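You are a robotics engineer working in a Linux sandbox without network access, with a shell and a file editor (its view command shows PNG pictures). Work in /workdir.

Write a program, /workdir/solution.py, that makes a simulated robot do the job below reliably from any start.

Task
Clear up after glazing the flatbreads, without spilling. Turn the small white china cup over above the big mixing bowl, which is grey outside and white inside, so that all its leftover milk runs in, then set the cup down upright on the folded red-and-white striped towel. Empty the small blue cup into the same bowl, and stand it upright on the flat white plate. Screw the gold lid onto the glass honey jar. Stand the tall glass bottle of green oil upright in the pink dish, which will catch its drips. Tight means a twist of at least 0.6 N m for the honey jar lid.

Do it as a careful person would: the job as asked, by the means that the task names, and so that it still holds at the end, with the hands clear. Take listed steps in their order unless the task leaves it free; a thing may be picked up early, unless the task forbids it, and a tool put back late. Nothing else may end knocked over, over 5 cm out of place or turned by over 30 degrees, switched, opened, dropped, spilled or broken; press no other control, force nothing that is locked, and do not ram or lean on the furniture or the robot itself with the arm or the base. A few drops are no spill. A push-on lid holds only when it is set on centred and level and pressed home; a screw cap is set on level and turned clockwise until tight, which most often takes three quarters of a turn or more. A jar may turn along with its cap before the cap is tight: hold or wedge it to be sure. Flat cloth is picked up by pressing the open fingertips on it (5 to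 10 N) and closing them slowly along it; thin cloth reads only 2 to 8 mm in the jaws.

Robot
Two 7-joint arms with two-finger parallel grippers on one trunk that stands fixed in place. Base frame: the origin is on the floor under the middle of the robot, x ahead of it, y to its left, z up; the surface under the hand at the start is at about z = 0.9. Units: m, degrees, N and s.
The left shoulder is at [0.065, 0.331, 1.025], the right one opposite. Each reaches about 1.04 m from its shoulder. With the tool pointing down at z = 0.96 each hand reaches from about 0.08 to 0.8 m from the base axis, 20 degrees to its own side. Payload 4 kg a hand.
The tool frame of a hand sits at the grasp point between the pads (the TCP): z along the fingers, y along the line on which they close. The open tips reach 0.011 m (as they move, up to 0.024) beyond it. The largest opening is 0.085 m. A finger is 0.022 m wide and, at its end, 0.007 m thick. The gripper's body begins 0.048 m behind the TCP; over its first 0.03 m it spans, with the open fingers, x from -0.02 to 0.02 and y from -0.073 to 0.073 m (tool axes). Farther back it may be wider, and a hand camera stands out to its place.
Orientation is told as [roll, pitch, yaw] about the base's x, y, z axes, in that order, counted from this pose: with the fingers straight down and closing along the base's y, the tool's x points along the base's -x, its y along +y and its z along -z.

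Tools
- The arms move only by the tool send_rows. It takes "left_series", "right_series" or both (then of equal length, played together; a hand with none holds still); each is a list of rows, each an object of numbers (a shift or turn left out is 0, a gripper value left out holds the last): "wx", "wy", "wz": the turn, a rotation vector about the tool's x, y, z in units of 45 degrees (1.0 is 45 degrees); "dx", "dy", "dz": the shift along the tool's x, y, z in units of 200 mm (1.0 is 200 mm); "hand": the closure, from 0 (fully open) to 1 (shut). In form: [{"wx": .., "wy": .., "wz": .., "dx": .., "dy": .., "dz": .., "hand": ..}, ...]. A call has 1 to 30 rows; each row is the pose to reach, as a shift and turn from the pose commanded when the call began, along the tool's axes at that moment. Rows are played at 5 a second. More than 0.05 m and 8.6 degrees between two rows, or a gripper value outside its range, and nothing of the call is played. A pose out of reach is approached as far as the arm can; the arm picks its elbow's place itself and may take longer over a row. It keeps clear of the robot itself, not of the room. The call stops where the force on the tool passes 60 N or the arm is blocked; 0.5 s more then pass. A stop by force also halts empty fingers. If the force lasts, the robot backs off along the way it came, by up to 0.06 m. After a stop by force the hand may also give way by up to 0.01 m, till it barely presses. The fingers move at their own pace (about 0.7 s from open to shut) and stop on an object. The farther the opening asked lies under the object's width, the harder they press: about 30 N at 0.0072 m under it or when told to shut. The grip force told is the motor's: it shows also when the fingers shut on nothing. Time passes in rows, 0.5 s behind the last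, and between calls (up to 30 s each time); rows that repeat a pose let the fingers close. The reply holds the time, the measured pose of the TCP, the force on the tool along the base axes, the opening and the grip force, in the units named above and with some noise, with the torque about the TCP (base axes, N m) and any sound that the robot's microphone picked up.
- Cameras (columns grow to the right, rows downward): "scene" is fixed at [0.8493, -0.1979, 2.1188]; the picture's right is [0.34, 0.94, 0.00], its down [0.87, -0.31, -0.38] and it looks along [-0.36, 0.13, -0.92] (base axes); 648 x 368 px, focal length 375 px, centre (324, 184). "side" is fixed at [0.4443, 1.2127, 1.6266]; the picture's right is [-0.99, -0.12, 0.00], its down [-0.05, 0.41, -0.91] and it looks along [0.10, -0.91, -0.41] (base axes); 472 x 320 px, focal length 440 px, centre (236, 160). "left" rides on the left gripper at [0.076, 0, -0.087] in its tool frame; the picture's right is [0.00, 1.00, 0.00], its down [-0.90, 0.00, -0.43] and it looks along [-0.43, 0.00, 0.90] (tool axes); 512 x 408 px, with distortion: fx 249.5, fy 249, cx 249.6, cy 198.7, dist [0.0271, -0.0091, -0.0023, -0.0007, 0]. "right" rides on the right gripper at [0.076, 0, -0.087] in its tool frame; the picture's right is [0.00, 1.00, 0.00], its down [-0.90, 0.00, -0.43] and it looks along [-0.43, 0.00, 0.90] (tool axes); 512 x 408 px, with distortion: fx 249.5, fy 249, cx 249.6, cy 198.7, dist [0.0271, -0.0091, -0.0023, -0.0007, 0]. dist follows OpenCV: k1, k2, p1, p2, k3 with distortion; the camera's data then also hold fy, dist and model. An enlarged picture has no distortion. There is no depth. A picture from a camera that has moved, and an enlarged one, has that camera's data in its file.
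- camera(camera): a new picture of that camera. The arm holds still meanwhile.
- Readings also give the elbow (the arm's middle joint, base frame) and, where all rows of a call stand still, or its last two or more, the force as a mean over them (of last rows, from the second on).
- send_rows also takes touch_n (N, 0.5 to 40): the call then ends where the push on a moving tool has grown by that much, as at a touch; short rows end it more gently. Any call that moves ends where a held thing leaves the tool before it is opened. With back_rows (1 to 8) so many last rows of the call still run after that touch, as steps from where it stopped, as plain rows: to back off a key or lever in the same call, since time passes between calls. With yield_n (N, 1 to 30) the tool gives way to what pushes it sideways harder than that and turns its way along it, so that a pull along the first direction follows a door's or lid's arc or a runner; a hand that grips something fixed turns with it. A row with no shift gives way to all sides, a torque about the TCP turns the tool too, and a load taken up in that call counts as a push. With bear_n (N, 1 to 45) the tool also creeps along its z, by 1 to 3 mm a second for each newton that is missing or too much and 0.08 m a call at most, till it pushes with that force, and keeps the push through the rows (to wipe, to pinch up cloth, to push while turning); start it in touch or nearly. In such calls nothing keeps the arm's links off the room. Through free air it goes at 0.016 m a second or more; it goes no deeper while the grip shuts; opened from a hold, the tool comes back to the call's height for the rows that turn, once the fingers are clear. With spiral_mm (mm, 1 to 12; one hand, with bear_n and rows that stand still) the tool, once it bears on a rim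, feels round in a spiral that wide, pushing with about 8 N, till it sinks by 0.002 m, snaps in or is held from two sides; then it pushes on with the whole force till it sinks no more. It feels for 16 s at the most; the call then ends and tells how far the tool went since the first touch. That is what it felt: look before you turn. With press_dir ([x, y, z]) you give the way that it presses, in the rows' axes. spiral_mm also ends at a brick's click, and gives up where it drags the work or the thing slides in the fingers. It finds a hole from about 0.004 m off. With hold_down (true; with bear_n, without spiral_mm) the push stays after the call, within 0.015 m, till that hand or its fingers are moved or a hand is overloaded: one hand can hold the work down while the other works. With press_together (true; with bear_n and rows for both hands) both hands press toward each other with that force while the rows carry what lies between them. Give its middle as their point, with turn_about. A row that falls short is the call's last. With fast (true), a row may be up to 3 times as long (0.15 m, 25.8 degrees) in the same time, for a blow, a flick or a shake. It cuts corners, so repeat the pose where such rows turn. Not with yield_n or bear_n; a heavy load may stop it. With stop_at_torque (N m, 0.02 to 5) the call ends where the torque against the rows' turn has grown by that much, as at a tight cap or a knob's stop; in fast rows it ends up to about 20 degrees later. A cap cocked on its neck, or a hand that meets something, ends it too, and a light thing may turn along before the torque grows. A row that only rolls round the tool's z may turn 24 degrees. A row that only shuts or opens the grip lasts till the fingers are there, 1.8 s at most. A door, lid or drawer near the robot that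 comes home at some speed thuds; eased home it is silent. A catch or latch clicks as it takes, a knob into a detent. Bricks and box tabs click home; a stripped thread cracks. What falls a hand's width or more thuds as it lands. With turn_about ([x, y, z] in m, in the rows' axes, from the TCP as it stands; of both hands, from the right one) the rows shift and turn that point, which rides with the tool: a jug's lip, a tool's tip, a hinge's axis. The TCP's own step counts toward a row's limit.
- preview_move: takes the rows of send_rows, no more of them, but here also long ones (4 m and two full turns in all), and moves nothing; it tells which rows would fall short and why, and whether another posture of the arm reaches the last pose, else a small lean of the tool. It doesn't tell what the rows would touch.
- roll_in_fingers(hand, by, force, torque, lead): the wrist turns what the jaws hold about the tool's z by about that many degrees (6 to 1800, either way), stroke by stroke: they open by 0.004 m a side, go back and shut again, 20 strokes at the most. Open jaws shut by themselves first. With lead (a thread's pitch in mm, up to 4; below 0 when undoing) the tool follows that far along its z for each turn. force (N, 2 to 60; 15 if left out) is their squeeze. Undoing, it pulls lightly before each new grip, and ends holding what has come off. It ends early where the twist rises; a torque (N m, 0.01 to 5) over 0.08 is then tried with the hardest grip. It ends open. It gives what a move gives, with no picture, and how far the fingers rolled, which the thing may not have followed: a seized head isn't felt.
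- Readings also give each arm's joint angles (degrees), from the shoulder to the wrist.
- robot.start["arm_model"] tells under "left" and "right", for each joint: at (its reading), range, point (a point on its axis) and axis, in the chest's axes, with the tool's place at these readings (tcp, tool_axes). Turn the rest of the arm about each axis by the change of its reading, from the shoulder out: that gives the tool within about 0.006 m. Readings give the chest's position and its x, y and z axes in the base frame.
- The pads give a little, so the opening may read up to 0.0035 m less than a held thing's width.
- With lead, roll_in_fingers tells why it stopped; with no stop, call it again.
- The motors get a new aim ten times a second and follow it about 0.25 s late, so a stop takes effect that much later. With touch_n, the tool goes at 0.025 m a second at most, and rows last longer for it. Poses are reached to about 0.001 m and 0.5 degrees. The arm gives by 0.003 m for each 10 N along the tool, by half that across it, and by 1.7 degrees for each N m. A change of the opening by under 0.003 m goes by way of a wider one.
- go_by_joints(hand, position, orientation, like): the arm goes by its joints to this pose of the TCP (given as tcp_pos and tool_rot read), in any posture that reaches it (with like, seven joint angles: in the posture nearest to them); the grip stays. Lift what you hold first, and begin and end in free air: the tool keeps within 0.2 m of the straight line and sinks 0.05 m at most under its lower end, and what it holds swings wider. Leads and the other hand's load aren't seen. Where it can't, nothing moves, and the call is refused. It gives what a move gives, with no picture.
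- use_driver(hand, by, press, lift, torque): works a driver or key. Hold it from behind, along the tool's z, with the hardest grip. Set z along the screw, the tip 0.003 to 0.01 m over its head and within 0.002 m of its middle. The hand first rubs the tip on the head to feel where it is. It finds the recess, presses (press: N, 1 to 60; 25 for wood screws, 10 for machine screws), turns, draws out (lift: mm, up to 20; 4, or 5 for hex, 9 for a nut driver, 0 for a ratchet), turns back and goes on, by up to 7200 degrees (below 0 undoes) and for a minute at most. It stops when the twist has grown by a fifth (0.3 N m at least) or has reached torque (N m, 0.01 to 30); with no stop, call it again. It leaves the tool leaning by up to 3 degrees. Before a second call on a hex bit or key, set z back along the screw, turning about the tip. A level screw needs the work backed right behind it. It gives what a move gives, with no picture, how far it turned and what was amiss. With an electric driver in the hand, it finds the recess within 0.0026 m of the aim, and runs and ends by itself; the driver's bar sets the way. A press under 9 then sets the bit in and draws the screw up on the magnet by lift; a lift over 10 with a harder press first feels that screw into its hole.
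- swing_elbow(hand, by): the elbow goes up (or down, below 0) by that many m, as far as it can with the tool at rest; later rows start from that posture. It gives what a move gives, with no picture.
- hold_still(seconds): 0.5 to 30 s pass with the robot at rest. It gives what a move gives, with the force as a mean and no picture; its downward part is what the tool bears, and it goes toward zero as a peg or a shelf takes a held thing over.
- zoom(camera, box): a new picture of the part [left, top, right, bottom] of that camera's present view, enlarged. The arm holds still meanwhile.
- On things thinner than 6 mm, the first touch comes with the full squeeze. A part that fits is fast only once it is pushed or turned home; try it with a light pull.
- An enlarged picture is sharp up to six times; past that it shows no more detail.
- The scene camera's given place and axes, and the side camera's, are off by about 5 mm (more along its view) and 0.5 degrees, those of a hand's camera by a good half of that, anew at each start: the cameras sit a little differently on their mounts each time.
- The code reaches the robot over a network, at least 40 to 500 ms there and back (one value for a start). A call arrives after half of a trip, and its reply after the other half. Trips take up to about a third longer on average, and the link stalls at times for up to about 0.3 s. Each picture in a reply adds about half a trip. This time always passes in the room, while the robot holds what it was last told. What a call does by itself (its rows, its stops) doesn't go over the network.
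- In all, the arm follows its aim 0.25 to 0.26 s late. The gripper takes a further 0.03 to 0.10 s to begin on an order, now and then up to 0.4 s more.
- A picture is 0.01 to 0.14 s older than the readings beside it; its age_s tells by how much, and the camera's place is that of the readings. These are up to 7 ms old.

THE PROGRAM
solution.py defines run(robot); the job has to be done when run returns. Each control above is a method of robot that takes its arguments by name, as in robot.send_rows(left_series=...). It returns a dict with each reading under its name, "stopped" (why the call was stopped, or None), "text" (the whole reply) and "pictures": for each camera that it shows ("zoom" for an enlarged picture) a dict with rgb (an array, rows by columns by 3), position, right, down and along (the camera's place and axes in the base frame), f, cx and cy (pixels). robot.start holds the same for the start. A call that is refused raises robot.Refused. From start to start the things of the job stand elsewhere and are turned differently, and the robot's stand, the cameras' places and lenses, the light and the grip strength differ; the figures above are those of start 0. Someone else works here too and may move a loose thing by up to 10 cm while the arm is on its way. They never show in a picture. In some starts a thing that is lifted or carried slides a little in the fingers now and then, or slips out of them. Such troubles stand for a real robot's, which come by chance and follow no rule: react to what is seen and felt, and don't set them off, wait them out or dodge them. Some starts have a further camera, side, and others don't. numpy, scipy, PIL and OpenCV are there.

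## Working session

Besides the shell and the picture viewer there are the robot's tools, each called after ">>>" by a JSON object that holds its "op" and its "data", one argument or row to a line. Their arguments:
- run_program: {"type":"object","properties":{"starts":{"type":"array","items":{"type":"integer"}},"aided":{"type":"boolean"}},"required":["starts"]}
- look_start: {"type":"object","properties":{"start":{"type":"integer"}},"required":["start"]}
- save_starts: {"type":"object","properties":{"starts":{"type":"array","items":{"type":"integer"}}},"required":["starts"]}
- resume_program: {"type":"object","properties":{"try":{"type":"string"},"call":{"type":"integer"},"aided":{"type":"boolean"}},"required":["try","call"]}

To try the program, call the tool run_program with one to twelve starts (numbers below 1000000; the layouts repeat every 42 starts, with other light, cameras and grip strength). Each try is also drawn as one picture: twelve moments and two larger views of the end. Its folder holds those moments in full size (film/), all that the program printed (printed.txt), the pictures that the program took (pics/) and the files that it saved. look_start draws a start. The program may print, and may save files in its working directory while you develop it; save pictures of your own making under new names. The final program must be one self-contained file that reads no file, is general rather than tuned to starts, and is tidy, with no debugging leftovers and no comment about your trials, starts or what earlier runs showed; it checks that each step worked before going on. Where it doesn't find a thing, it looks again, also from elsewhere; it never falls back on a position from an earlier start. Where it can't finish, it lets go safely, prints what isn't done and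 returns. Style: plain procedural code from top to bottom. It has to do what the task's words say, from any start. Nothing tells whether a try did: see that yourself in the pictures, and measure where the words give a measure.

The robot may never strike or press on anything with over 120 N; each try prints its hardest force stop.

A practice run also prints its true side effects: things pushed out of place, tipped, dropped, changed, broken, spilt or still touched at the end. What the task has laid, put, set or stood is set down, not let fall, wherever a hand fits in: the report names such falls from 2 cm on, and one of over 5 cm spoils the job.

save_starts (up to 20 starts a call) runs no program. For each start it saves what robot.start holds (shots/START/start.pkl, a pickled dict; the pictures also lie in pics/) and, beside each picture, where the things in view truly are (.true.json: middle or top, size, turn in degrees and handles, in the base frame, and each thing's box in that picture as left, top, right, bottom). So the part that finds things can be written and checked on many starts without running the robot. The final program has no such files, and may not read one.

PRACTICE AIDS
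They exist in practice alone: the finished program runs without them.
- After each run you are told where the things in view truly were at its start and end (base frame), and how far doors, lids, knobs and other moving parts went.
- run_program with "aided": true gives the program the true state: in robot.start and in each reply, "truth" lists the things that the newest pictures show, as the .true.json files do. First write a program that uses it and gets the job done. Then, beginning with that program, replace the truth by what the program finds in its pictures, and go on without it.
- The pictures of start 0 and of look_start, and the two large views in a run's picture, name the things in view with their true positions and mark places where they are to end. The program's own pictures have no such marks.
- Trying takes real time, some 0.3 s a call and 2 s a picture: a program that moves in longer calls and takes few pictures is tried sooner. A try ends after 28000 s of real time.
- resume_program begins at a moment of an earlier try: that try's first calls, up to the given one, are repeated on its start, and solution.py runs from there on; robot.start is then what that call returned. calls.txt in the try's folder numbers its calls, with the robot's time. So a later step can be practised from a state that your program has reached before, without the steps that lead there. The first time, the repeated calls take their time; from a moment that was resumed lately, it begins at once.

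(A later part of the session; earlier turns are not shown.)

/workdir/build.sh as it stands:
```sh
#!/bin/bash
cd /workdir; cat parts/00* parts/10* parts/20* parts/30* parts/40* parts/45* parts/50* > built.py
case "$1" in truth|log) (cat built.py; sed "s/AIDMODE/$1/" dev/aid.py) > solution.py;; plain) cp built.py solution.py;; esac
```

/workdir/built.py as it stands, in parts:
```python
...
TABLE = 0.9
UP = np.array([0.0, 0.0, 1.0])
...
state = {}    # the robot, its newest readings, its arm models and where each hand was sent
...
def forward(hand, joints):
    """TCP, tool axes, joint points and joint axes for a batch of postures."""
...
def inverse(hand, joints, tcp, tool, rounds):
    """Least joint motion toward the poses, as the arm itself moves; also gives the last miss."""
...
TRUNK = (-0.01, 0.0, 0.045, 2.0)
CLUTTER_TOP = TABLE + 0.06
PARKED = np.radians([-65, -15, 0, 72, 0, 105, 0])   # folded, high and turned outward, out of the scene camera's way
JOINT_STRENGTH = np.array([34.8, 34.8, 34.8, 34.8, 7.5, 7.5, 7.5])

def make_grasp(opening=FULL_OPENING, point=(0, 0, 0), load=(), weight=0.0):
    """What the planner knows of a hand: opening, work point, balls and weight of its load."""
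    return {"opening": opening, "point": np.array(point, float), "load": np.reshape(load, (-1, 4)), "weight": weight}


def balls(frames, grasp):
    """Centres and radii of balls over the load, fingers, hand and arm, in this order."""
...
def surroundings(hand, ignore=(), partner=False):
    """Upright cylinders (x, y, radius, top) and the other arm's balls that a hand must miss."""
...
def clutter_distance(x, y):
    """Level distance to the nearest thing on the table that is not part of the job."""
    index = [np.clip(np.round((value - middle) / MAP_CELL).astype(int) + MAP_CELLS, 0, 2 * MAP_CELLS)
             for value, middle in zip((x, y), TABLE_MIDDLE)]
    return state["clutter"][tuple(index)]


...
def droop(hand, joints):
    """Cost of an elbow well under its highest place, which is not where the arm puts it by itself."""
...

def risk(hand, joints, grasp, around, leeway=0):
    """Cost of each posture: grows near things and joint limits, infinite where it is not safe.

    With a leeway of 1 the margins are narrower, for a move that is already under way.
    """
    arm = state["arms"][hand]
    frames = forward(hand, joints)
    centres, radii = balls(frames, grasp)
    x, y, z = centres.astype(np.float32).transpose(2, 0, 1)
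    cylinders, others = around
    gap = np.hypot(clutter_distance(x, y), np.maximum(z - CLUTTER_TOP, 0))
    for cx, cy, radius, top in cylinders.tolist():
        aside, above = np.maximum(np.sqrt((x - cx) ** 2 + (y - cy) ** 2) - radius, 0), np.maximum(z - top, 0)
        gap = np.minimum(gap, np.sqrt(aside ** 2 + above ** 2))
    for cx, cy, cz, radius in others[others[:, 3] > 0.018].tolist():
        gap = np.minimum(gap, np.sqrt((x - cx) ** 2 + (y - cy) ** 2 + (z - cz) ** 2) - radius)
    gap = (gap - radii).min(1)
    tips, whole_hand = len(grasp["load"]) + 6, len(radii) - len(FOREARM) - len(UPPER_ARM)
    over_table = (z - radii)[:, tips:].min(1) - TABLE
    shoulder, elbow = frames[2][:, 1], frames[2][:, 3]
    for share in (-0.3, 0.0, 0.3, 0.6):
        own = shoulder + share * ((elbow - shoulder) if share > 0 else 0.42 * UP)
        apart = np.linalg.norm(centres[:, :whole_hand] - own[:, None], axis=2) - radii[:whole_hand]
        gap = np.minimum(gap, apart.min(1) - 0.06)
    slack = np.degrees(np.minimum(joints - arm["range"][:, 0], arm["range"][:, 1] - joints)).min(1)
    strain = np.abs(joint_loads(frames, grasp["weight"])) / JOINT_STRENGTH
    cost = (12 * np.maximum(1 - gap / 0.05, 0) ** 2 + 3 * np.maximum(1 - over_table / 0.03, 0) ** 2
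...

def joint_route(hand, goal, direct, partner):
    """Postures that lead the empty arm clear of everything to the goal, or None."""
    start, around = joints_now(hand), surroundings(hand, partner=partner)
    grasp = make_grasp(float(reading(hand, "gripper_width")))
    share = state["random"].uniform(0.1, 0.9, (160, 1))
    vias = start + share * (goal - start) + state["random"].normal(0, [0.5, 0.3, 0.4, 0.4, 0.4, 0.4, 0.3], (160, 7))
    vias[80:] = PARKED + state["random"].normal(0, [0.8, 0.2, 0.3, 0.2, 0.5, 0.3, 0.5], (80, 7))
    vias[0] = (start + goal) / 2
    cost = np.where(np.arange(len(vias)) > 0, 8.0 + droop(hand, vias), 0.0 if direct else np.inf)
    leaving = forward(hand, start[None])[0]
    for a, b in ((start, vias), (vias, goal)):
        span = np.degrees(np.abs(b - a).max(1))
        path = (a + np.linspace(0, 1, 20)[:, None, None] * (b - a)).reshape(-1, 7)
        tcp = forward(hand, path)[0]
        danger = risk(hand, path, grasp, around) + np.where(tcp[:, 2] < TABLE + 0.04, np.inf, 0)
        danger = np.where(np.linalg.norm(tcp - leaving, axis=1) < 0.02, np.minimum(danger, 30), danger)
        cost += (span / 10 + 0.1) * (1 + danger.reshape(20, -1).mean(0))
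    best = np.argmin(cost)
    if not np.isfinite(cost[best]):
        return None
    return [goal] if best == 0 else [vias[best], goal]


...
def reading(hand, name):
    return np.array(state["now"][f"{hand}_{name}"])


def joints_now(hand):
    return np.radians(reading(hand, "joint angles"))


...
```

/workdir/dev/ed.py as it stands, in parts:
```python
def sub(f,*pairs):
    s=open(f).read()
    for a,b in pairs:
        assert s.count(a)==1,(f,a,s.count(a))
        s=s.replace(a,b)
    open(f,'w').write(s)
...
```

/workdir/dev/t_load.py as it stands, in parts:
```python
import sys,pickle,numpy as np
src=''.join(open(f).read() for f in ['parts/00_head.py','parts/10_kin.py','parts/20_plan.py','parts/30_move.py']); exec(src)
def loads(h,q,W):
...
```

```bash
cd /workdir; cat dev/t_swing.py dev/aid.py; cat dev/ed.py; cat dev/all.sh; ls runs | tail -30
```

```text
import sys,re,glob,json,pickle
exec(open('/workdir/built.py').read())
np.set_printoptions(precision=3,suppress=True,linewidth=200)
R=[]
for run in sys.argv[1:]:
    s=int(run.split('start')[1]); read_arm_models(pickle.load(open(f'shots/{s%42}/start.pkl','rb')))
    Ls=[json.loads(l) for l in open(run+'/looks.jsonl')]; q={}; t0=0
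    for l in open(run+'/log.txt'):
        m=re.match(r'(\d+) t(\S+) (\S+) (.) \d+ p (\[.*?\]) r .* q (\[.*?\])',l)
        if not m: continue
        h=HANDS[m[4]=='r']; new=np.radians(eval(m[6])); n=int(m[1])
        if 'go_to_posture' in m[3] and h in q and n>8:
            T=[d for d in Ls if d['n']<n] or Ls; T=T[-1]['truth']
            path=np.linspace(q[h],new,80); c,r=balls(forward(h,path),make_grasp()); best=(9,)
            for k,t in T.items():
                if k=='lid': continue
                for rad,top in SHAPES[k]:
                    g=np.hypot(np.maximum(np.hypot(c[...,0]-t[0],c[...,1]-t[1])-rad,0),np.maximum(c[...,2]-t[2]-top,0))-r
                    ends=min(g[0].min(),g[-1].min()); i,j=np.unravel_index(g.argmin(),g.shape)
                    if g.min()<ends-0.005 and g.min()<best[0]: best=(round(g.min(),3),k,'u%.2f'%(i/79),'ball%d'%j,'ends%.3f'%ends)
            span=np.degrees(np.abs(new-q[h]).max())
            R.append((*best,s,n,m[4],'span%d'%span,'dt%.1f'%(float(m[2])-t0)))
        q[h]=new; t0=float(m[2])
print(len(R))
for r in sorted(R,key=lambda r:r[0])[:22]: print(*r)
print([r for r in R if r[-5:-3] in((157,126),(157,145),(160,152),(160,169))])


# ================================================================ DEV AID (aided runs only)
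import json, time, traceback
_NAMES = {'stoneware mixing bowl': 'bowl', 'folded tea towel': 'towel', 'side plate': 'plate', 'deep dish': 'dish',
          'honey jar': 'jar', 'honey jar lid': 'lid', 'olive oil bottle': 'bottle'}
_TRUE, _N, _LOG, _MODE = {}, [0, None], open('log.txt', 'w'), 'AIDMODE'
_call0, _spot0, _fine0, _run0, _enter0 = call, spot, fine_spot, run, enter


def _log(*a):
    print(*a, file=_LOG, flush=True)


def _take(o):
    cups = [t for t in o.get('truth', ()) if t['name'] == 'ramekin']
    new = {_NAMES[t['name']]: t for t in o.get('truth', ()) if t['name'] in _NAMES}
    if len(cups) == 2:
        new['white cup'], new['blue cup'] = cups
    elif cups and 'white cup' in _TRUE:
        new[min(CUPS, key=lambda c: level_distance(_TRUE[c]['centre'], cups[0]['centre']))] = cups[0]
    held = [h for h, _ in state['held'].values()]
    for k, t in new.items():
        if k in _TRUE and k not in held and level_distance(t['centre'], _TRUE[k]['centre']) > 0.006:
            _log('   MOVED', k, _TRUE[k]['centre'], '->', t['centre'], 'tilt', t['tilt'])
    _TRUE.update(new)


def call(control, **a):
    _N[0] += 1
    try:
        r = _call0(control, **a)
    except Refusal as e:
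        _N[0] -= 1
        _log('REFUSED', control, a, e)
        raise
    if 'truth' in r and r.get('pictures'):
        _take(r)
    for p in r.get('pictures', {}).values():
        p['n'] = _N[0]
        p['cam'] = a.get('camera', '?') + ('Z' if control == 'zoom' else '')
        p['truth'] = {k: [*t['centre'][:2], t['foot_top_z'][0], t['tilt']] for k, t in _TRUE.items()}
    if 'time' in r and control != 'camera':
        h = a.get('hand') or next((k[:-7] for k in a if k.endswith('_series')), None) or _N[1] or 'left'
        _N[1] = h
        fn = [f.name for f in traceback.extract_stack()[:-1] if f.name not in ('follow', 'shift', '<module>')][-2:]
        _log(_N[0], 't%.1f' % r['time'], '/'.join(fn), h[0], len(a.get(h + '_series', ())), 'p', r[h + '_tcp_pos'], 'r', r[h + '_tool_rot'], 'F', r[h + '_contact_force'], 'T', r[h + '_ft_torque'],
             'w', r[h + '_gripper_width'], 'q', [round(x) for x in r[h + '_joint angles']],
             {k: v for k, v in r.items() if (k not in state['robot'].start or k == 'stopped' and v) and 'joints allow' not in k and 'mean' not in k and k != 'truth'} or '')
    return r


def _judge(kind, name, picture, near, reach, place, score):
    t = picture.get('truth', {}).get(name)
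    if t is None:
        _log('   look', kind, name, picture.get('cam'), picture.get('n'), 'score %.2f' % score, place.round(4))
        return place, score
    if name in CUPS and _MODE != 'truth':
        t = min((picture['truth'][c] for c in CUPS), key=lambda q: level_distance(q, place))
    true = np.array([t[0], t[1], near[2]])
    _log('   look', kind, name, picture['cam'], picture['n'], 'err', ((place - true)[:2] * 1000).round(1), 'score %.2f' % score, 'off %.0f' % (level_distance(near, true) * 1000))
    with open('looks.jsonl', 'a') as f:
        print(json.dumps(dict(kind=kind, name=name, n=picture['n'], cam=picture['cam'], near=near.tolist(), reach=reach, truth=picture['truth'], place=place.tolist(), score=score, screens=_SCREENS[0], taken=_SCREENS[1])), file=f)
    if _MODE == 'truth' and kind == 'spot':
        good = score > FAIR_SCORE and level_distance(place, true) < (0.006 if 'scene' not in picture['cam'] else 0.0)
        if not good:
            return (true, 0.9) if level_distance(near, true) < reach else (place, 0.0)
    return place, score


_SCREENS, _screens0 = [None, None], screens


def screens(sought):
    found = _screens0(sought)
    _SCREENS[0] = found.round(4).tolist()
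    return found


def spot(name, picture, near, reach, taken=()):
    _SCREENS[1] = [[*np.round(p, 4).tolist(), float(r)] for p, r in taken]
    return _judge('spot', name, picture, near, reach, *_spot0(name, picture, near, reach, taken))


def fine_spot(name, picture, near):
    return _judge('fine', name, picture, near, 0.012, *_fine0(name, picture, near))


def enter(plans, name, partner=False):
    p = _enter0(plans, name, partner)
    _log('== ENTER', name, p['hand'], 'cost %.0f' % p['cost'], p['entry'].round(3), p['grasp']['point'].round(3))
    return p


_advance0, _POUR = advance, [False]


def advance(hand, stages, what):
    if '(pour)' in what or '(near target)' in what and _POUR[0]:
        _POUR[0] = '(pour)' in what
        r = call('hold_still', seconds=2)
        mean = {k: v for k, v in r.items() if 'mean' in k and hand in k}
        call('camera', camera=hand)
        with open('milk.jsonl', 'a') as f:
            print(json.dumps(dict(n=_N[0], before=_POUR[0], what=what, way=way_now(hand, stages[0][1]['point']).tolist(), F=r[hand + '_contact_force'], mean=mean)), file=f)
    return _advance0(hand, stages, what)


def run(robot):
    state['held'] = {}
    _take(robot.start)
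    _print = print
    globals()['print'] = lambda *a, **k: (_print(*a, **k), 'file' in k or _print('!!!!', *a, file=_LOG, flush=True))
    _run0(robot)
    call('camera', camera='scene')
    print('blueness', {k: round(v, 3) for k, v in state['blueness'].items()}, 'cpu %.0f' % time.process_time())
def sub(f,*pairs):
    s=open(f).read()
    for a,b in pairs:
        assert s.count(a)==1,(f,a,s.count(a))
        s=s.replace(a,b)
    open(f,'w').write(s)
def between(f,a,b,new):
    s=open(f).read(); i=s.index(a); j=s.index(b,i) if b else len(s)
    open(f,'w').write(s[:i]+new+s[j:])
#!/bin/bash
cd /workdir; export OMP_NUM_THREADS=1 OPENBLAS_NUM_THREADS=1
A=$(echo $1 | tr ',' '\n' | awk 'NR%2==1' | paste -sd,); B=$(echo $1 | tr ',' '\n' | awk 'NR%2==0' | paste -sd,)
timeout 570 python3 dev/fake.py built.py $A $2 > /tmp/f0.txt 2>&1 &
[ -n "$B" ] && timeout 570 python3 dev/fake.py built.py $B $2 > /tmp/f1.txt 2>&1 || : > /dev/null
wait
cat /tmp/f0.txt /tmp/f1.txt | cut -c1-200 | uniq | awk '/^start/{printf "%s ", $0; next} /^All done/{printf "OK"; next} {print}'
014_start89
014_start92
014_start94
014_start96
015_start114
015_start96
016_start127
016_start128
016_start130
016_start132
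016_start133
016_start135
016_start137
016_start139
016_start140
016_start141
016_start142
016_start144
022_start141
022_start145
022_start146
022_start147
022_start152
022_start154
022_start155
022_start157
022_start160
022_start5023
022_start5040
022_start5063
```

```bash
cd /workdir; grep -n "go_to_posture\|MOVED\|ENTER\|!!!!" runs/022_start157/log.txt | sed -n 1,60p | cut -c1-330 | tail -32; echo; grep -n "go_to_posture\|MOVED\|ENTER\|!!!!" runs/022_start160/log.txt | cut -c1-330 | tail -32
```

```text
1:1 t8.6 draw_back/go_to_posture l 0 p [0.167, 0.5564, 1.3082] r [0.0, 17.7, -114.8] F [0.4, -1.0, -0.1] T [0.0, -0.02, 0.01] w 0.0851 q [-62, -15, 2, 72, 1, 105, -1] 
2:2 t10.3 draw_back/go_to_posture r 0 p [0.3352, -0.3349, 1.2201] r [0.1, -0.1, 0.2] F [0.5, -0.2, 0.1] T [0.03, 0.02, 0.01] w 0.085 q [78, -14, 59, 80, 12, 107, 164] 
3:3 t19.4 draw_back/go_to_posture r 0 p [0.167, -0.5561, 1.3083] r [0.1, 18.0, 114.9] F [0.6, 0.0, 0.3] T [-0.01, 0.02, -0.02] w 0.085 q [-62, -15, 1, 72, 1, 105, -1] 
26:27 t39.7 travel/go_to_posture l 0 p [0.3131, 0.3007, 1.0135] r [0.1, 39.8, 75.3] F [0.1, -0.2, -0.1] T [0.02, -0.05, 0.02] w 0.0851 q [-39, 13, -13, 113, -26, 83, 141] 
27:== ENTER white cup left cost 348 [   0.35     0.286    1.016 -105.      40.       0.   ] [ 0.005 -0.039  0.   ]
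50:52 t96.6 travel/go_to_posture l 0 p [0.167, 0.5567, 1.3083] r [-0.1, 18.1, -115.0] F [-0.3, 1.5, 0.0] T [0.01, 0.03, 0.03] w 0.0848 q [-63, -15, 1, 72, 1, 105, -1] 
51:   MOVED white cup [0.395, 0.125, 1.085] -> [0.309, 0.024, 0.94] tilt 0
59:60 t106.7 travel/go_to_posture l 0 p [0.3365, 0.3251, 0.9438] r [6.8, 15.8, 165.2] F [-0.3, -0.3, 0.0] T [-0.03, 0.01, 0.01] w 0.0848 q [-49, -3, -32, 134, -24, 42, 49] 
60:61 t108.7 travel/go_to_posture l 0 p [0.5017, 0.238, 1.0133] r [-0.1, 39.8, 149.7] F [0.6, -0.1, -0.5] T [-0.02, 0.01, -0.03] w 0.0848 q [-29, 4, -28, 124, -47, 24, 70] 
61:== ENTER blue cup left cost 343 [  0.525   0.27    1.016 -30.     40.      0.   ] [ 0.005 -0.039  0.   ]
84:86 t161.4 travel/go_to_posture l 0 p [0.4879, 0.0164, 1.6029] r [-71.8, 60.8, 62.9] F [-0.2, 0.2, -0.4] T [-0.04, 0.02, -0.02] w 0.0848 q [-22, 0, -48, 50, -22, 52, 45] 
85:87 t164.3 go_to_posture/go_to_posture l 0 p [0.4868, 0.3964, 1.4196] r [-15.6, 46.0, 166.9] F [0.0, -0.5, -0.4] T [-0.02, 0.01, -0.01] w 0.0848 q [-41, -7, -22, 61, -10, 78, 22] 
86:88 t167.2 go_to_posture/go_to_posture l 0 p [0.1669, 0.5569, 1.3083] r [-0.1, 18.1, -115.1] F [0.5, -0.4, -0.4] T [0.01, -0.03, -0.01] w 0.0848 q [-62, -15, 2, 72, 1, 105, -1] 
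87:   MOVED blue cup [0.723, 0.139, 1.083] -> [0.835, 0.072, 0.929] tilt 0
94:95 t173.1 go_to_posture/go_to_posture r 0 p [0.3653, -0.3322, 1.1583] r [-3.2, 10.7, 127.0] F [0.4, -0.1, 0.6] T [0.02, 0.02, -0.02] w 0.085 q [-58, -12, -50, 93, -4, 85, -44] 
95:96 t176.3 go_to_posture/go_to_posture r 0 p [0.2229, -0.0864, 0.9966] r [0.1, 0.1, 134.8] F [0.4, -0.4, 0.7] T [0.02, 0.01, 0.0] w 0.085 q [-60, -8, -105, 113, -9, 65, -87] 
96:== ENTER lid right cost 64 [  0.223  -0.087   0.997 -45.      0.      0.   ] [0. 0. 0.]
121:124 t226.9 travel/go_to_posture l 0 p [0.4463, 0.5544, 1.5461] r [8.4, 72.2, -112.8] F [-0.1, 0.1, 0.3] T [0.0, -0.01, -0.02] w 0.0848 q [24, -2, 16, 54, 62, 83, -49] 
122:125 t229.8 go_to_posture/go_to_posture l 0 p [0.6704, 0.1474, 1.3588] r [-15.9, 85.3, -163.1] F [0.9, 0.2, -0.9] T [0.0, -0.04, 0.04] w 0.0848 q [48, 26, 5, 68, 84, 76, -91] 
123:126 t232.8 go_to_posture/go_to_posture l 0 p [0.5049, -0.2705, 1.0027] r [0.3, 80.3, 168.4] F [0.0, -0.5, -0.6] T [0.02, 0.0, -0.02] w 0.0848 q [69, 54, -11, 82, 108, 70, -134] 
124:== ENTER jar left cost 21 [  0.505  -0.271   1.003 -12.     80.      0.   ] [0. 0. 0.]
143:145 t261.4 travel/go_to_posture l 0 p [0.7331, 0.1594, 1.4132] r [53.2, 67.5, -105.6] F [0.2, 1.0, 0.3] T [-0.01, 0.0, -0.02] w 0.0848 q [20, 26, -29, 52, 81, 68, -86] 
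144:146 t264.4 go_to_posture/go_to_posture l 0 p [0.46, 0.5961, 1.3517] r [-10.4, 45.3, -125.4] F [0.5, 0.1, 0.0] T [-0.01, 0.04, -0.01] w 0.0848 q [-22, 5, -13, 62, 40, 86, -43] 
145:147 t267.5 go_to_posture/go_to_posture l 0 p [0.1667, 0.5559, 1.3082] r [0.0, 17.8, -114.8] F [-0.4, 0.0, -0.3] T [0.01, -0.01, 0.03] w 0.0848 q [-62, -15, 2, 72, 1, 105, -1] 
148:150 t275.9 travel/go_to_posture r 0 p [0.1672, -0.5562, 1.3082] r [0.0, 17.9, 114.8] F [-0.8, -0.4, 0.5] T [-0.02, 0.0, 0.0] w 0.0852 q [-62, -15, 1, 72, 1, 105, -1] 
149:   MOVED bowl [0.573, -0.027, 0.962] -> [0.603, 0.02, 0.962] tilt 0
152:153 t280.6 go_to_posture/go_to_posture l 0 p [0.3497, 0.4772, 1.2714] r [23.9, 43.4, -167.7] F [-1.2, 0.7, -0.2] T [0.02, -0.02, 0.0] w 0.0848 q [-26, -14, 33, 94, -40, 88, 54] 
153:154 t284.2 go_to_posture/go_to_posture l 0 p [0.4588, 0.4722, 1.3079] r [0.7, 86.1, 160.8] F [-0.2, 0.9, 0.1] T [-0.02, 0.0, 0.01] w 0.0848 q [9, -12, 65, 116, -81, 71, 110] 
154:== ENTER bottle left cost 38 [  0.459   0.472   1.308 -20.     86.      0.   ] [0. 0. 0.]
168:168 t323.6 travel/go_to_posture l 0 p [0.1666, 0.556, 1.3082] r [0.1, 18.0, -115.2] F [0.2, 0.7, 0.1] T [0.0, 0.01, 0.02] w 0.0851 q [-62, -15, 2, 72, 1, 105, -1] 
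179:!!!! All done.
180:!!!! blueness {'bottle': np.float32(0.049), 'dish': np.float32(0.04), 'bowl': np.float32(0.078), 'towel': np.float32(0.055), 'plate': np.float32(0.19), 'jar': np.float32(0.049), 'lid': np.float32(0.093), 'white cup': np.float32(0.056), 'blue cup': np.float32(0.252)} cpu 26

52:   MOVED white cup [0.344, 0.102, 1.083] -> [0.303, -0.021, 0.94] tilt 0
60:61 t105.5 travel/go_to_posture l 0 p [0.3461, 0.273, 1.2511] r [3.6, 18.7, 143.4] F [-0.4, -0.1, 0.8] T [0.01, -0.01, -0.01] w 0.085 q [-53, -13, -32, 80, -25, 102, 51] 
61:62 t109.0 travel/go_to_posture l 0 p [0.4612, 0.1252, 1.0127] r [-0.2, 40.2, 134.8] F [-0.5, -1.0, 0.1] T [0.02, 0.0, 0.03] w 0.085 q [-98, -18, -93, 124, -72, 48, 94] 
62:== ENTER blue cup left cost 346 [  0.492   0.15    1.016 -45.     40.      0.   ] [ 0.005 -0.039  0.   ]
85:87 t161.6 travel/go_to_posture l 0 p [0.7147, 0.2335, 1.4724] r [-60.7, 35.9, 122.7] F [0.6, -0.8, -0.4] T [0.0, -0.02, 0.01] w 0.0851 q [-135, -38, -71, 32, -60, 75, 46] 
86:88 t165.5 travel/go_to_posture l 0 p [0.1671, 0.556, 1.3081] r [0.0, 18.2, -115.2] F [0.4, -0.2, -0.2] T [0.0, -0.01, 0.02] w 0.0851 q [-63, -15, 1, 72, 1, 105, -1] 
87:   MOVED blue cup [0.73, 0.022, 1.085] -> [0.862, 0.015, 0.929] tilt 0
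94:95 t173.8 travel/go_to_posture r 0 p [0.3127, -0.2231, 0.9976] r [-0.1, -0.2, -14.8] F [0.0, 0.4, -0.5] T [0.04, 0.01, 0.02] w 0.0851 q [-50, 30, -102, 116, 31, 74, 102] 
95:== ENTER lid right cost 77 [  0.313  -0.223   0.997 165.      0.      0.   ] [0. 0. 0.]
124:!!!! Trying to screw the lid onto the honey jar: no clear way to the jar.
130:132 t236.6 travel/go_to_posture r 0 p [0.1669, -0.557, 1.3079] r [0.1, 18.1, 115.1] F [-0.5, 0.9, 0.1] T [-0.01, 0.02, -0.01] w 0.0853 q [-63, -15, 1, 72, 1, 105, -1] 
131:   MOVED jar [0.512, -0.412, 0.948] -> [0.473, -0.383, 0.948] tilt 0
134:135 t243.2 travel/go_to_posture r 0 p [0.4953, -0.4583, 1.0784] r [0.1, 0.1, -74.9] F [0.3, 0.1, 0.0] T [-0.03, -0.02, -0.05] w 0.0853 q [-53, 32, -66, 75, 29, 90, 96] 
135:== ENTER jar right cost 40 [  0.495  -0.458   1.079 105.      0.      0.   ] [0. 0. 0.]
136:   MOVED lid [0.446, -0.372, 1.069] -> [0.473, -0.383, 0.993] tilt 0
150:149 t277.9 travel/go_to_posture l 0 p [0.5914, 0.4383, 1.7623] r [173.6, 56.5, 8.1] F [-0.1, 0.0, 0.3] T [0.02, -0.04, -0.02] w 0.0851 q [-14, 1, -6, 61, -50, -9, 50] 
151:150 t280.6 go_to_posture/go_to_posture l 0 p [0.7377, -0.008, 1.3733] r [117.6, 72.8, -69.8] F [-0.2, 0.0, 0.1] T [-0.02, -0.01, 0.02] w 0.0851 q [29, 26, -17, 79, -56, -44, 46] 
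153:151 t282.8 travel/go_to_posture l 0 p [0.6393, 0.0941, 1.5095] r [105.9, 57.3, -59.0] F [0.4, 0.3, 0.3] T [0.02, 0.03, -0.01] w 0.0851 q [43, 18, -9, 66, -81, -68, 62] 
154:152 t286.0 travel/go_to_posture l 0 p [0.3486, -0.3038, 1.0035] r [-0.3, 80.0, 151.7] F [-0.7, -0.1, -0.1] T [0.0, 0.03, 0.01] w 0.0851 q [72, 50, -26, 97, -62, -80, 41] 
155:== ENTER jar left cost 36 [  0.349  -0.304   1.003 -28.     80.      0.   ] [0. 0. 0.]
172:169 t312.4 go_to_posture/go_to_posture l 0 p [0.6618, -0.0347, 1.5501] r [143.6, 60.1, -60.6] F [0.2, 0.0, 0.2] T [0.03, -0.01, -0.05] w 0.0852 q [25, 17, -19, 74, -36, -33, 27] 
173:170 t315.4 go_to_posture/go_to_posture l 0 p [0.3572, 0.323, 1.8929] r [-169.6, 47.2, 18.0] F [-0.4, 0.0, -0.7] T [-0.02, 0.03, 0.02] w 0.0852 q [-19, -16, -10, 51, -10, 13, 13] 
174:171 t318.5 go_to_posture/go_to_posture l 0 p [0.4088, 0.5492, 1.5691] r [-16.5, 74.7, -164.0] F [0.0, 0.6, 0.2] T [0.03, -0.02, -0.03] w 0.0852 q [-41, -16, -4, 62, -5, 59, 7] 
175:172 t321.6 go_to_posture/go_to_posture l 0 p [0.1672, 0.556, 1.3082] r [0.1, 18.2, -115.1] F [-0.2, -0.1, -0.3] T [-0.03, 0.03, 0.0] w 0.0852 q [-60, -15, 2, 72, 1, 105, -2] 
180:177 t332.0 travel/go_to_posture r 0 p [0.1668, -0.5563, 1.3077] r [0.2, 17.9, 114.9] F [0.1, -0.4, 0.0] T [-0.03, -0.02, -0.01] w 0.0851 q [-65, -15, 0, 72, 0, 105, 0] 
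181:   MOVED bowl [0.578, -0.213, 0.962] -> [0.662, -0.117, 0.962] tilt 0
182:   MOVED jar [0.473, -0.383, 0.948] -> [0.514, -0.413, 0.948] tilt 0
185:180 t337.8 travel/go_to_posture l 0 p [0.346, 0.4344, 1.308] r [0.4, 70.2, -179.6] F [-0.1, -0.9, 0.3] T [0.02, -0.01, -0.02] w 0.0852 q [-48, -33, 15, 116, -57, 66, 73] 
186:== ENTER bottle left cost 33 [ 0.346  0.435  1.308  0.    70.     0.   ] [0. 0. 0.]
200:194 t373.0 travel/go_to_posture l 0 p [0.1666, 0.5563, 1.3082] r [0.1, 17.9, -115.3] F [-0.1, -0.4, -0.5] T [0.01, 0.02, 0.02] w 0.0849 q [-64, -15, 1, 72, 0, 105, 0] 
211:!!!! All done.
212:!!!! blueness {'bottle': np.float32(0.064), 'dish': np.float32(0.064), 'bowl': np.float32(0.038), 'towel': np.float32(0.033), 'plate': np.float32(0.241), 'jar': np.float32(0.114), 'lid': np.float32(0.066), 'white cup': np.float32(0.034), 'blue cup': np.float32(0.298)} cpu 26
```

```bash
cd /workdir; cat parts/45_find.py; cat dev/fake.py
```

```text
# ---------------------------------------------------------------- finding the things

CUPS = ("white cup", "blue cup")
FAIR_SCORE, SURE_SCORE = 0.45, 0.62
BARELY_BLUE = 0.16
STRAY = 0.13   # how far from its last place a thing is looked for


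def held_names():
    return [name for name, _ in state["held"].values()]


def screens(sought):
    """Balls that cover what may hide a thing: both arms, what they hold, and the bottle."""
    found = []
    for hand in HANDS:
        name, grasp = state["held"].get(hand, (None, make_grasp()))
        load = grasp["load"] + [0, 0, 0, 0.007] if name != sought else ()
        frames = *(value[None] for value in measured_pose(hand)), *forward(hand, joints_now(hand)[None])[2:]
        centres, radii = balls(frames, make_grasp(reading(hand, "gripper_width"), load=load))
        found += list(np.column_stack([centres[0], radii]))
    if "bottle" in places and "bottle" not in (sought, *held_names()):
        found += [[*(places["bottle"] + height * UP), 0.046] for height in (0.05, 0.1, 0.15, 0.2)]
    return np.array(found)


def photograph(camera, sought=None, box=None):
    """A picture, or an enlarged part of it, with whatever hides the thing sought masked out."""
    if box is None:
        picture = call("camera", camera=camera)["pictures"][camera]
    else:
        picture = call("zoom", camera=camera, box=box)["pictures"]["zoom"]
    return dict(develop(picture), clear=clear_view(picture, screens(sought)))


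def enlarge(camera, picture, sought, foot, half, top):
    """An enlarged picture of the space round a place, or None if that is out of the camera's view."""
    corners = foot + np.array([[x, y, z] for x in (-half, half) for y in (-half, half) for z in (0, top)])
    rows, columns = picture["rgb"].shape[:2]
    pixels = np.clip(np.column_stack(project(picture, corners)), 0, [columns, rows]).astype(int)
    if np.ptp(pixels, axis=0).min() < 16:
        return None
    return photograph(camera, sought, [*pixels.min(0).tolist(), *pixels.max(0).tolist()])


def others_than(name, shift=0.0):
    """Spots where the thing cannot be because another stands there."""
    stacks = [set(pair) for pair in PAIRS if pair[0] not in CUPS or pair[0] in state["done"]]
    return [(place - shift, SHAPES[other][0][0] + 0.5 * SHAPES[name][0][0]) for other, place in places.items()
            if other not in (name, *held_names()) and {name, other} not in stacks]


def note(name, place):
    """Keep a thing's place, with its foot on whatever it belongs on if that lies under it."""
    seats = [SEAT[under] for top, under in PAIRS if top == name and under in SEAT and under in places
             and level_distance(place, places[under]) < SHAPES[under][0][0]]
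    places[name] = np.append(place[:2], TABLE + sum(seats))


def scene_drift(place):
    """What to add to a place seen by the scene camera, judged by what the hand cameras saw."""
    if not state["drift"]:
        return np.zeros(3)
    spots, drifts = (np.array(values) for values in zip(*state["drift"].values()))
    odd = np.linalg.norm(drifts - np.median(drifts, axis=0), axis=1) / 0.012
    weights = 1 / (np.linalg.norm(spots - place, axis=1) ** 2 + 0.03) / (1 + odd ** 4)
    return weights @ drifts / weights.sum() * [1, 1, 0]


def look_from_above(name, near=None, reach=STRAY, least=FAIR_SCORE):
    """Look for a thing in an enlarged scene picture and note its place. Gives its score, or 0."""
    near = places[name] if near is None else near
    drift = scene_drift(near)
    picture = enlarge("scene", state["scene"], name, near - drift, reach + 1.3 * SHAPES[name][0][0], SHAPES[name][-1][1])
    if picture is None:
        return 0
    place, score = spot(name, picture, near - drift, reach, others_than(name, drift))
    if score < least:
        return 0
    note(name, place + drift)
    state["above"][name], state["blueness"][name] = place, blueness(picture, place)
    return score


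def look_by_hand(hand, name, reach=STRAY):
    """Look for a thing with a hand's camera and note its place. Gives its score, or 0."""
    place, score = spot(name, photograph(hand, name), places[name], reach, others_than(name))
    if score < FAIR_SCORE:
        return 0
    seen_above = state["above"].pop(name, None)
    if (seen_above is not None and level_distance(place, seen_above) < 0.03 and score > SURE_SCORE
            and name not in ("towel", "bottle")):
        state["drift"][name] = place, place - seen_above
    note(name, place)
    return score


def look_again(hand, name):
    """Find a thing on the way to it, from the hand or else from above; gives how far it was off."""
    before = places[name]
    if not (look_by_hand(hand, name) or look_from_above(name)):
        raise Trouble(f"lost sight of the {name}")
    return level_distance(before, places[name])


def has_moved(hand, name, must_show=False):
    """Look past a load at the thing that it is bound for. Its place stays unless it is clearly off."""
    before, seen_above = places[name], dict(state["above"])
    if not (look_from_above(name) or look_by_hand(hand, name)) and must_show:
        raise Trouble(f"lost sight of the {name}")
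    if level_distance(before, places[name]) > 0.022:
        return True
    places[name], state["above"] = before, seen_above
    return False


def blueness(picture, foot):
    """How much bluer than its inside the outer wall of a cup looks."""
    view, _ = top_view(picture, foot + 0.043 * UP, 60, 0.001)
    blue, radius = np.log(view[..., 2] / view[..., 0]), np.abs(offsets(57))
    return np.percentile(blue[(radius > 40) & (radius < 54)], 95) - np.median(blue[(radius > 33) & (radius < 41)])


def map_clutter():
    """Note where the wooden pins lie, which are the only other tall things near the job."""
    view, seen = top_view(state["scene"], TABLE_MIDDLE + 0.03 * UP, MAP_CELLS, MAP_CELL)
    wood = np.uint8(tint("wood", view, MAP_CELL) * seen)
    count, labels, stats, _ = cv2.connectedComponentsWithStats(cv2.morphologyEx(wood, cv2.MORPH_OPEN, np.ones((3, 3))))
    long = [label for label in range(1, count) if np.hypot(*stats[label, 2:4]) > 0.15 / MAP_CELL]
    distance = cv2.distanceTransform(np.uint8(~np.isin(labels, long)), cv2.DIST_L2, 5) * MAP_CELL
    state["clutter"] = np.clip(distance - 0.01, 0, 1)


def is_bare(place, name):
    """Whether the scene picture shows bare table, with room for the thing, at a place."""
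    radius = SHAPES[name][0][0] + 0.02
    view, seen = top_view(state["scene"], place - scene_drift(place), 20, MAP_CELL)
    coloured = np.ptp(np.log(view), axis=2) > 0.3
    return (place[0] > 0.3 and seen[20, 20] and band_mean(coloured, seen, 0, radius / MAP_CELL)[20, 20] < 0.05
            and all(level_distance(place, other) > size + radius for other, size in others_than(name)))


def search_from_above(name):
    """Enlarge the likeliest spots of the scene picture, then all parts of the table; gives the best score."""
    tried, best, whole = [], 0, photograph("scene", name)
    for _ in range(3):
        near, _ = spot(name, whole, TABLE_MIDDLE, 0.85, others_than(name) + tried)
        tried.append((near, 0.05))
        best = look_from_above(name, near + scene_drift(near), 0.04, max(best, FAIR_SCORE)) or best
        if best > SURE_SCORE:
            return best
    for x in (0.35, 0.63, 0.91):
        for y in (-0.14, 0.14, -0.42, 0.42, -0.7):
            best = look_from_above(name, np.array([x, y, TABLE]), 0.2, max(best, FAIR_SCORE)) or best
            if best > SURE_SCORE:
                return best
    return best


def search_by_hand(name):
    """Look over the table from both hands' cameras. True if the thing was found."""
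    for hand in HANDS:
        for azimuth in (-50, 0, 50):
            way = np.array([*(shoulder_of(hand) + 0.3 * heading(azimuth))[:2], TABLE + 0.48, azimuth, 50, 0])
            plans = search(hand, [([[to()]], make_grasp(), surroundings(hand))], way[None])
            if plans:
                enter(plans, "table")
                ahead = (way[:3] + 0.25 * heading(azimuth)) * [1, 1, 0] + TABLE * UP
                picture = photograph(hand, name)
                place, score = spot(name, picture, ahead, 0.45, others_than(name))
                if score > (FAIR_SCORE + SURE_SCORE) / 2:
                    note(name, place)
                    state["blueness"][name] = blueness(picture, place)
                    return True
    return False


def find(*names):
    """Bring the places of these things up to date, with the arms out of the way."""
    for name in names:
        if not (name in places and look_from_above(name)):
            places.pop(name, None)
            if not search_from_above(name):
                search_by_hand(name)
                park_both()
    white, blue = (state["blueness"].get(cup, BARELY_BLUE) for cup in CUPS)
    if white > blue and not state["done"]:
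        for notes in (places, state["above"], state["blueness"]):
            notes.update({other: notes.pop(cup) for cup, other in zip(CUPS, CUPS[::-1]) if cup in notes})


def need(*names):
    """Find these things and the bottle, which the arms must keep away from."""
    find(*dict.fromkeys(("bottle", *names)))
    for name in names:
        if name not in places:
            raise Trouble(f"cannot find the {name}")


def survey():
    """Clear the scene camera's view and find everything."""
    draw_back()
    state["scene"] = photograph("scene")
    map_clutter()
    find("bottle", "dish", "bowl", "towel", "plate", "jar", "lid", *CUPS)


# kinematic stand-in with crude contacts: python3 dev/fake.py solution.py START [seed for moving things]
import sys,glob,pickle,json,time,os
exec(open(sys.argv[1]).read())
NAMES={'stoneware mixing bowl':'bowl','folded tea towel':'towel','side plate':'plate','deep dish':'dish','honey jar':'jar','honey jar lid':'lid','olive oil bottle':'bottle'}
def truth(s):
    out={}
    for f in glob.glob(f'/workdir/shots/{s}/pics/000_*.true.json'):
        T=json.load(open(f))['things']
        for t in T:
            if t['name'] in NAMES: out[NAMES[t['name']]]=np.array([*t['centre'][:2],TABLE])
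        c=[t for t in T if t['name']=='ramekin']
        if len(c)==2: out['white cup'],out['blue cup']=[np.array([*t['centre'][:2],TABLE]) for t in c]
    return out
class Fake:
    class Refused(Exception): pass
    def __init__(s,n):
        s.start=pickle.load(open(f'/workdir/shots/{n}/start.pkl','rb'))
        s.W={}
        for m in (n+42,n-42,n):
            if os.path.exists(f'/workdir/shots/{m}'): s.W.update(truth(m))
        s.q={h:np.radians(s.start[h+'_joint angles']) for h in HANDS}; s.t=0; s.w={h:0.085 for h in HANDS}; s.held={}; s.turned=0; s.on=False; s.calls=0; s.pics=0; s.gbj=0
    def pose(s,h):
        p,R,_,_=forward(h,s.q[h][None]); return p[0],R[0]
    def rd(s,**extra):
        o={k:v for k,v in s.start.items() if k!='pictures'}; o['time']=round(s.t,1); s.calls+=1
        for h in s.q:
            p,R=s.pose(h); o[h+'_tcp_pos']=p.round(4).tolist(); o[h+'_tool_rot']=Rotation.from_matrix(R@TOOL_DOWN).as_euler('xyz',degrees=True).round(1).tolist(); o[h+'_joint angles']=np.degrees(s.q[h]).round(1).tolist()
            o[h+'_gripper_width']=s.w[h]; o[h+'_ft_torque']=[0,0,0.9 if s.turned>265 and s.held.get(h,[0])[0]=='lid' else 0]; o[h+'_contact_force']=[0,0,{'bottle':-16.3,'jar':-5}.get(s.held.get(h,[0])[0],0)]
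        o.update(extra); return o
    def support(s,n):
        p=s.W[n]
        for a,b in PAIRS:
            if a==n and level_distance(p,s.W[b])<(0.003 if n=='lid' else 0.04): return TABLE+{'towel':0.017,'plate':0.006,'dish':0.005,'jar':0.0885}[b]
        return TABLE
    def fingers(s,h,c):
        want=0.085*(1-c); p,R=s.pose(h)
        if h in s.held:
            if want>s.w[h]: s.held.pop(h); s.w[h]=want
            return
        s.w[h]=want
        if c<0.99: return
        for n,pl in s.W.items():
            d=level_distance(p,pl); z=p[2]-pl[2]
            w=(0.0088 if 'cup' in n and abs(d-0.04)<0.012 and z<0.055 else 0.0084 if n=='dish' and abs(d-0.071)<0.012 and z<0.05 else 0.059 if n=='lid' and d<0.01 and z<0.03 else
               0.068 if n=='jar' and d<0.015 and z<0.07 else 0.03 if n=='bottle' and d<0.015 and 0.3<z<0.36 else None)
            if w: s.w[h]=w; s.held[h]=(n,R.T@(pl-p)); return
    def send_rows(s,**k):
        for h in s.q:
            if h+'_series' not in k: continue
            p0,R0=s.pose(h); s.t+=0.6; lp,lR=p0,R0
            assert len(k[h+'_series'])<=30
            for i,r in enumerate(k[h+'_series']):
                s.t+=0.2
                p=p0+R0@[0.2*r.get(a,0) for a in('dx','dy','dz')]; R=R0@Rotation.from_rotvec([45*r.get(a,0) for a in('wx','wy','wz')],degrees=True).as_matrix()
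                dv=Rotation.from_matrix(lR.T@R).as_rotvec(degrees=True)
                if np.linalg.norm(p-lp)>0.0501 or np.linalg.norm(dv)>8.6: print('!!row too long',np.linalg.norm(p-lp),dv); raise s.Refused('long')
                lp,lR=p,R
                n=s.held.get(h,[None])[0]; stop=False
                if n and 'touch_n' in k:
                    foot=p+R@s.held[h][1]; sup=s.support(n) if not(n=='lid' and s.on) else TABLE+0.0857
                    if foot[2]<sup: p=p+(sup-foot[2])*UP; stop=True; s.on|=n=='lid'
                if n=='lid' and s.on and 'bear_n' in k:
                    s.turned+=dv[2]; p=p.copy(); p[2]=TABLE+0.1095-0.0028*min(s.turned,270)/270
                    stop='stop_at_torque' in k and s.turned>(272 if k['stop_at_torque']>0.5 else 262)
                q,e=inverse(h,s.q[h][None],p[None],R[None],8); s.q[h]=q[0]; rg=state['arms'][h]['range']
                if e[0]>0.002 or (q<rg[:,0]-0.02).any() or (q>rg[:,1]+0.02).any(): print('!!short',h,e,np.degrees(q).round())
                if n:
                    s.W[n]=p+R@s.held[h][1]
                    if n=='lid' and s.on: s.W['jar']=s.W['lid']-0.0857*UP
                elif 'touch_n' in k and 0.05<s.w[h]<0.07 and p[2]<TABLE+0.04 and level_distance(p,s.W['dish'])<0.08:
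                    d=R[:,2]*[1,1,0]; mv=(p+0.08*d/np.linalg.norm(d)-s.W['dish'])*[1,1,0]; s.W['dish']=s.W['dish']+mv; s.W['bottle']=s.W['bottle']+mv
                if 'hand' in r: s.fingers(h,r['hand'])
                if stop: return s.rd(**{f'stopped in row {i} ({h} hand)':'as asked'})
        return s.rd()
    def go_by_joints(s,hand,position,orientation,like):
        d=0.7+np.abs(np.degrees(s.q[hand])-like).max()/21; s.t+=d; s.gbj+=d; s.q[hand]=np.radians(like); return s.rd()
    def swing_elbow(s,**k): return s.rd()
    def camera(s,**k): s.pics+=1; return {'pictures':{k['camera']:s.start['pictures'][k['camera']]}}
    def hold_still(s,seconds): s.t+=seconds; return s.rd()
    def zoom(s,**k): s.pics+=1; return {'pictures':{'zoom':s.start['pictures']['scene']}}
def spot(name,picture,near,reach,taken=()):
    p=R.W[name]; return np.array([*p[:2],near[2]]),(0.9 if level_distance(p,near)<reach else 0)
def fine_spot(name,picture,near): return spot(name,picture,near,0.012)
def enlarge(camera,picture,name,*a): R.pics+=1; screens(name); return picture
def clear_view(picture,screens): return np.ones(picture['rgb'].shape[:2],np.float32)
def blueness(picture,place): return 0.3*(level_distance(place,R.W['blue cup'])<0.01)
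_enter=enter
def enter(plans,name,partner=False):
    p=_enter(plans,name,partner); LOG.append('%s:%s%d'%(name[:5],p['hand'][0],p['cost']-3*p['grasp'].get('lean',0))+('/%d'%p['entry'][4] if 'cup' in name else '')+('~%d'%d if (d:=droop(p['hand'],p['posture'][None])[0])>0.5 else '')); return p
if __name__=='__main__':
    np.set_printoptions(precision=3,suppress=True,linewidth=200)
    for n in sys.argv[2].split(','):
        LOG=[]; t=time.process_time(); R=Fake(int(n)); print('start',n); run(R); print('   cpu %.0f sim %.0f (joints %.0f) calls %d pics %d'%(time.process_time()-t,R.t,R.gbj,R.calls,R.pics),*LOG,flush=True)
```

```bash
cd /workdir; cp -r parts parts_v3; cat > /tmp/e1.py <<'EOF'
import sys; sys.path.insert(0,'dev')
from ed import *
f='parts/20_plan.py'
between(f,'def risk(','    tips, whole_hand','''def gaps(centres, radii, around):
    """Distance from each ball to the nearest part of the surroundings."""
    x, y, z = np.moveaxis(centres.astype(np.float32), -1, 0)
    cylinders, others = around
    gap = np.hypot(clutter_distance(x, y), np.maximum(z - CLUTTER_TOP, 0))
    for cx, cy, radius, top in cylinders.tolist():
        aside, above = np.maximum(np.sqrt((x - cx) ** 2 + (y - cy) ** 2) - radius, 0), np.maximum(z - top, 0)
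        gap = np.minimum(gap, np.sqrt(aside ** 2 + above ** 2))
    for cx, cy, cz, radius in others[others[:, 3] > 0.018].tolist():
        gap = np.minimum(gap, np.sqrt((x - cx) ** 2 + (y - cy) ** 2 + (z - cz) ** 2) - radius)
    return gap - radii


def risk(hand, joints, grasp, around, leeway=0):
    """Cost of each posture: grows near things and joint limits, infinite where it is not safe.

    With a leeway of 1 the margins are narrower, for a move that is already under way.
    """
    arm = state["arms"][hand]
    frames = forward(hand, joints)
    centres, radii = balls(frames, grasp)
    gap = gaps(centres, radii, around).min(1)
''')
sub(f,('over_table = (z - radii)[:, tips:]','over_table = (centres[..., 2] - radii)[:, tips:]'))
between(f,'def joint_route(',None,'''def swing_costs(hand, starts, goals, ends, around):
    """Cost of going by the joints from each start to its goal, on a route between the two ends.

    The arm strays from the even path, so each part of it needs more room the farther it is from the ends.
    """
    grasp = make_grasp(float(reading(hand, "gripper_width")))
    path = np.linspace(starts, goals, 20).reshape(-1, 7)
    centres, radii = balls(forward(hand, path), grasp)
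    first, last = (np.linalg.norm(centres - end, axis=2) for end in balls(forward(hand, ends), grasp)[0])
    room = np.minimum(gaps(centres, radii, (around[0][1:], np.zeros((0, 4)))), centres[..., 2] - radii - TABLE)
    lack = np.maximum(np.minimum(0.6 * np.minimum(first, last), SWING_ROOM) - room, 0).max(1)
    danger = risk(hand, path, grasp, around)
    danger = np.where(first[:, 0] < 0.02, np.minimum(danger, 30), danger)
    span = np.degrees(np.abs(goals - starts).max(1))
    cost = 4 + (span / 10 + 0.1) * (1 + danger.reshape(20, -1).mean(0)) + 3e4 * lack.reshape(20, -1).max(0) ** 2
    return np.where(span > 0, cost, 0)


def stand_offs(hand, joints):
    """A posture itself, and postures with the hand raised or drawn back from there."""
    tcp, tool, _, _ = forward(hand, np.tile(joints, (3, 1)))
    away = np.outer([0.11, 0.2, 0.07], UP) - np.outer([0, 0, 0.08], tool[0, :, 2])
    return np.vstack([joints, inverse(hand, np.tile(joints, (3, 1)), tcp + away, tool, 10)[0]])


def joint_route(hand, goal, direct, partner):
    """Postures that lead the empty arm clear of everything to the goal, or None."""
    start, around, random = joints_now(hand), surroundings(hand, partner=partner), state["random"]
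    leaving, arriving = stand_offs(hand, start), stand_offs(hand, goal)
    between = start + random.uniform(0.1, 0.9, (150, 1)) * (goal - start)
    vias = np.vstack([between + random.normal(0, [0.5, 0.3, 0.4, 0.4, 0.4, 0.4, 0.3], (150, 7)),
                      PARKED + random.normal(0, [0.8, 0.2, 0.3, 0.2, 0.5, 0.3, 0.5], (100, 7))])
    ends = np.array([start, goal])
    alone = swing_costs(hand, vias, vias + 1e-6, ends, around) + droop(hand, vias)
    vias = vias[alone < np.sort(alone)[100] + 1e-3]
    routes, costs = ends[:1, None], np.zeros(1)
    for layer in (leaving, np.vstack([leaving, vias]) if direct else vias, arriving, ends[1:]):
        legs = swing_costs(hand, np.repeat(routes[:, -1], len(layer), 0), np.tile(layer, (len(routes), 1)), ends, around)
        totals = costs[:, None] + legs.reshape(len(routes), -1) + droop(hand, layer)
        routes, costs = np.concatenate([routes[totals.argmin(0)], layer[:, None]], axis=1), totals.min(0)
    return list(routes[0, 1:][np.diff(routes[0], axis=0).any(1)]) if np.isfinite(costs[0]) else None


''')
sub(f,('CLUTTER_TOP = TABLE + 0.06\n','CLUTTER_TOP = TABLE + 0.06\nSWING_ROOM = 0.1\n'))
EOF
python3 /tmp/e1.py; ./build.sh; sed -n '/^def swing_costs/,/^# ----/p' built.py | head -5
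```

```text
def swing_costs(hand, starts, goals, ends, around):
    """Cost of going by the joints from each start to its goal, on a route between the two ends.

    The arm strays from the even path, so each part of it needs more room the farther it is from the ends.
    """
```

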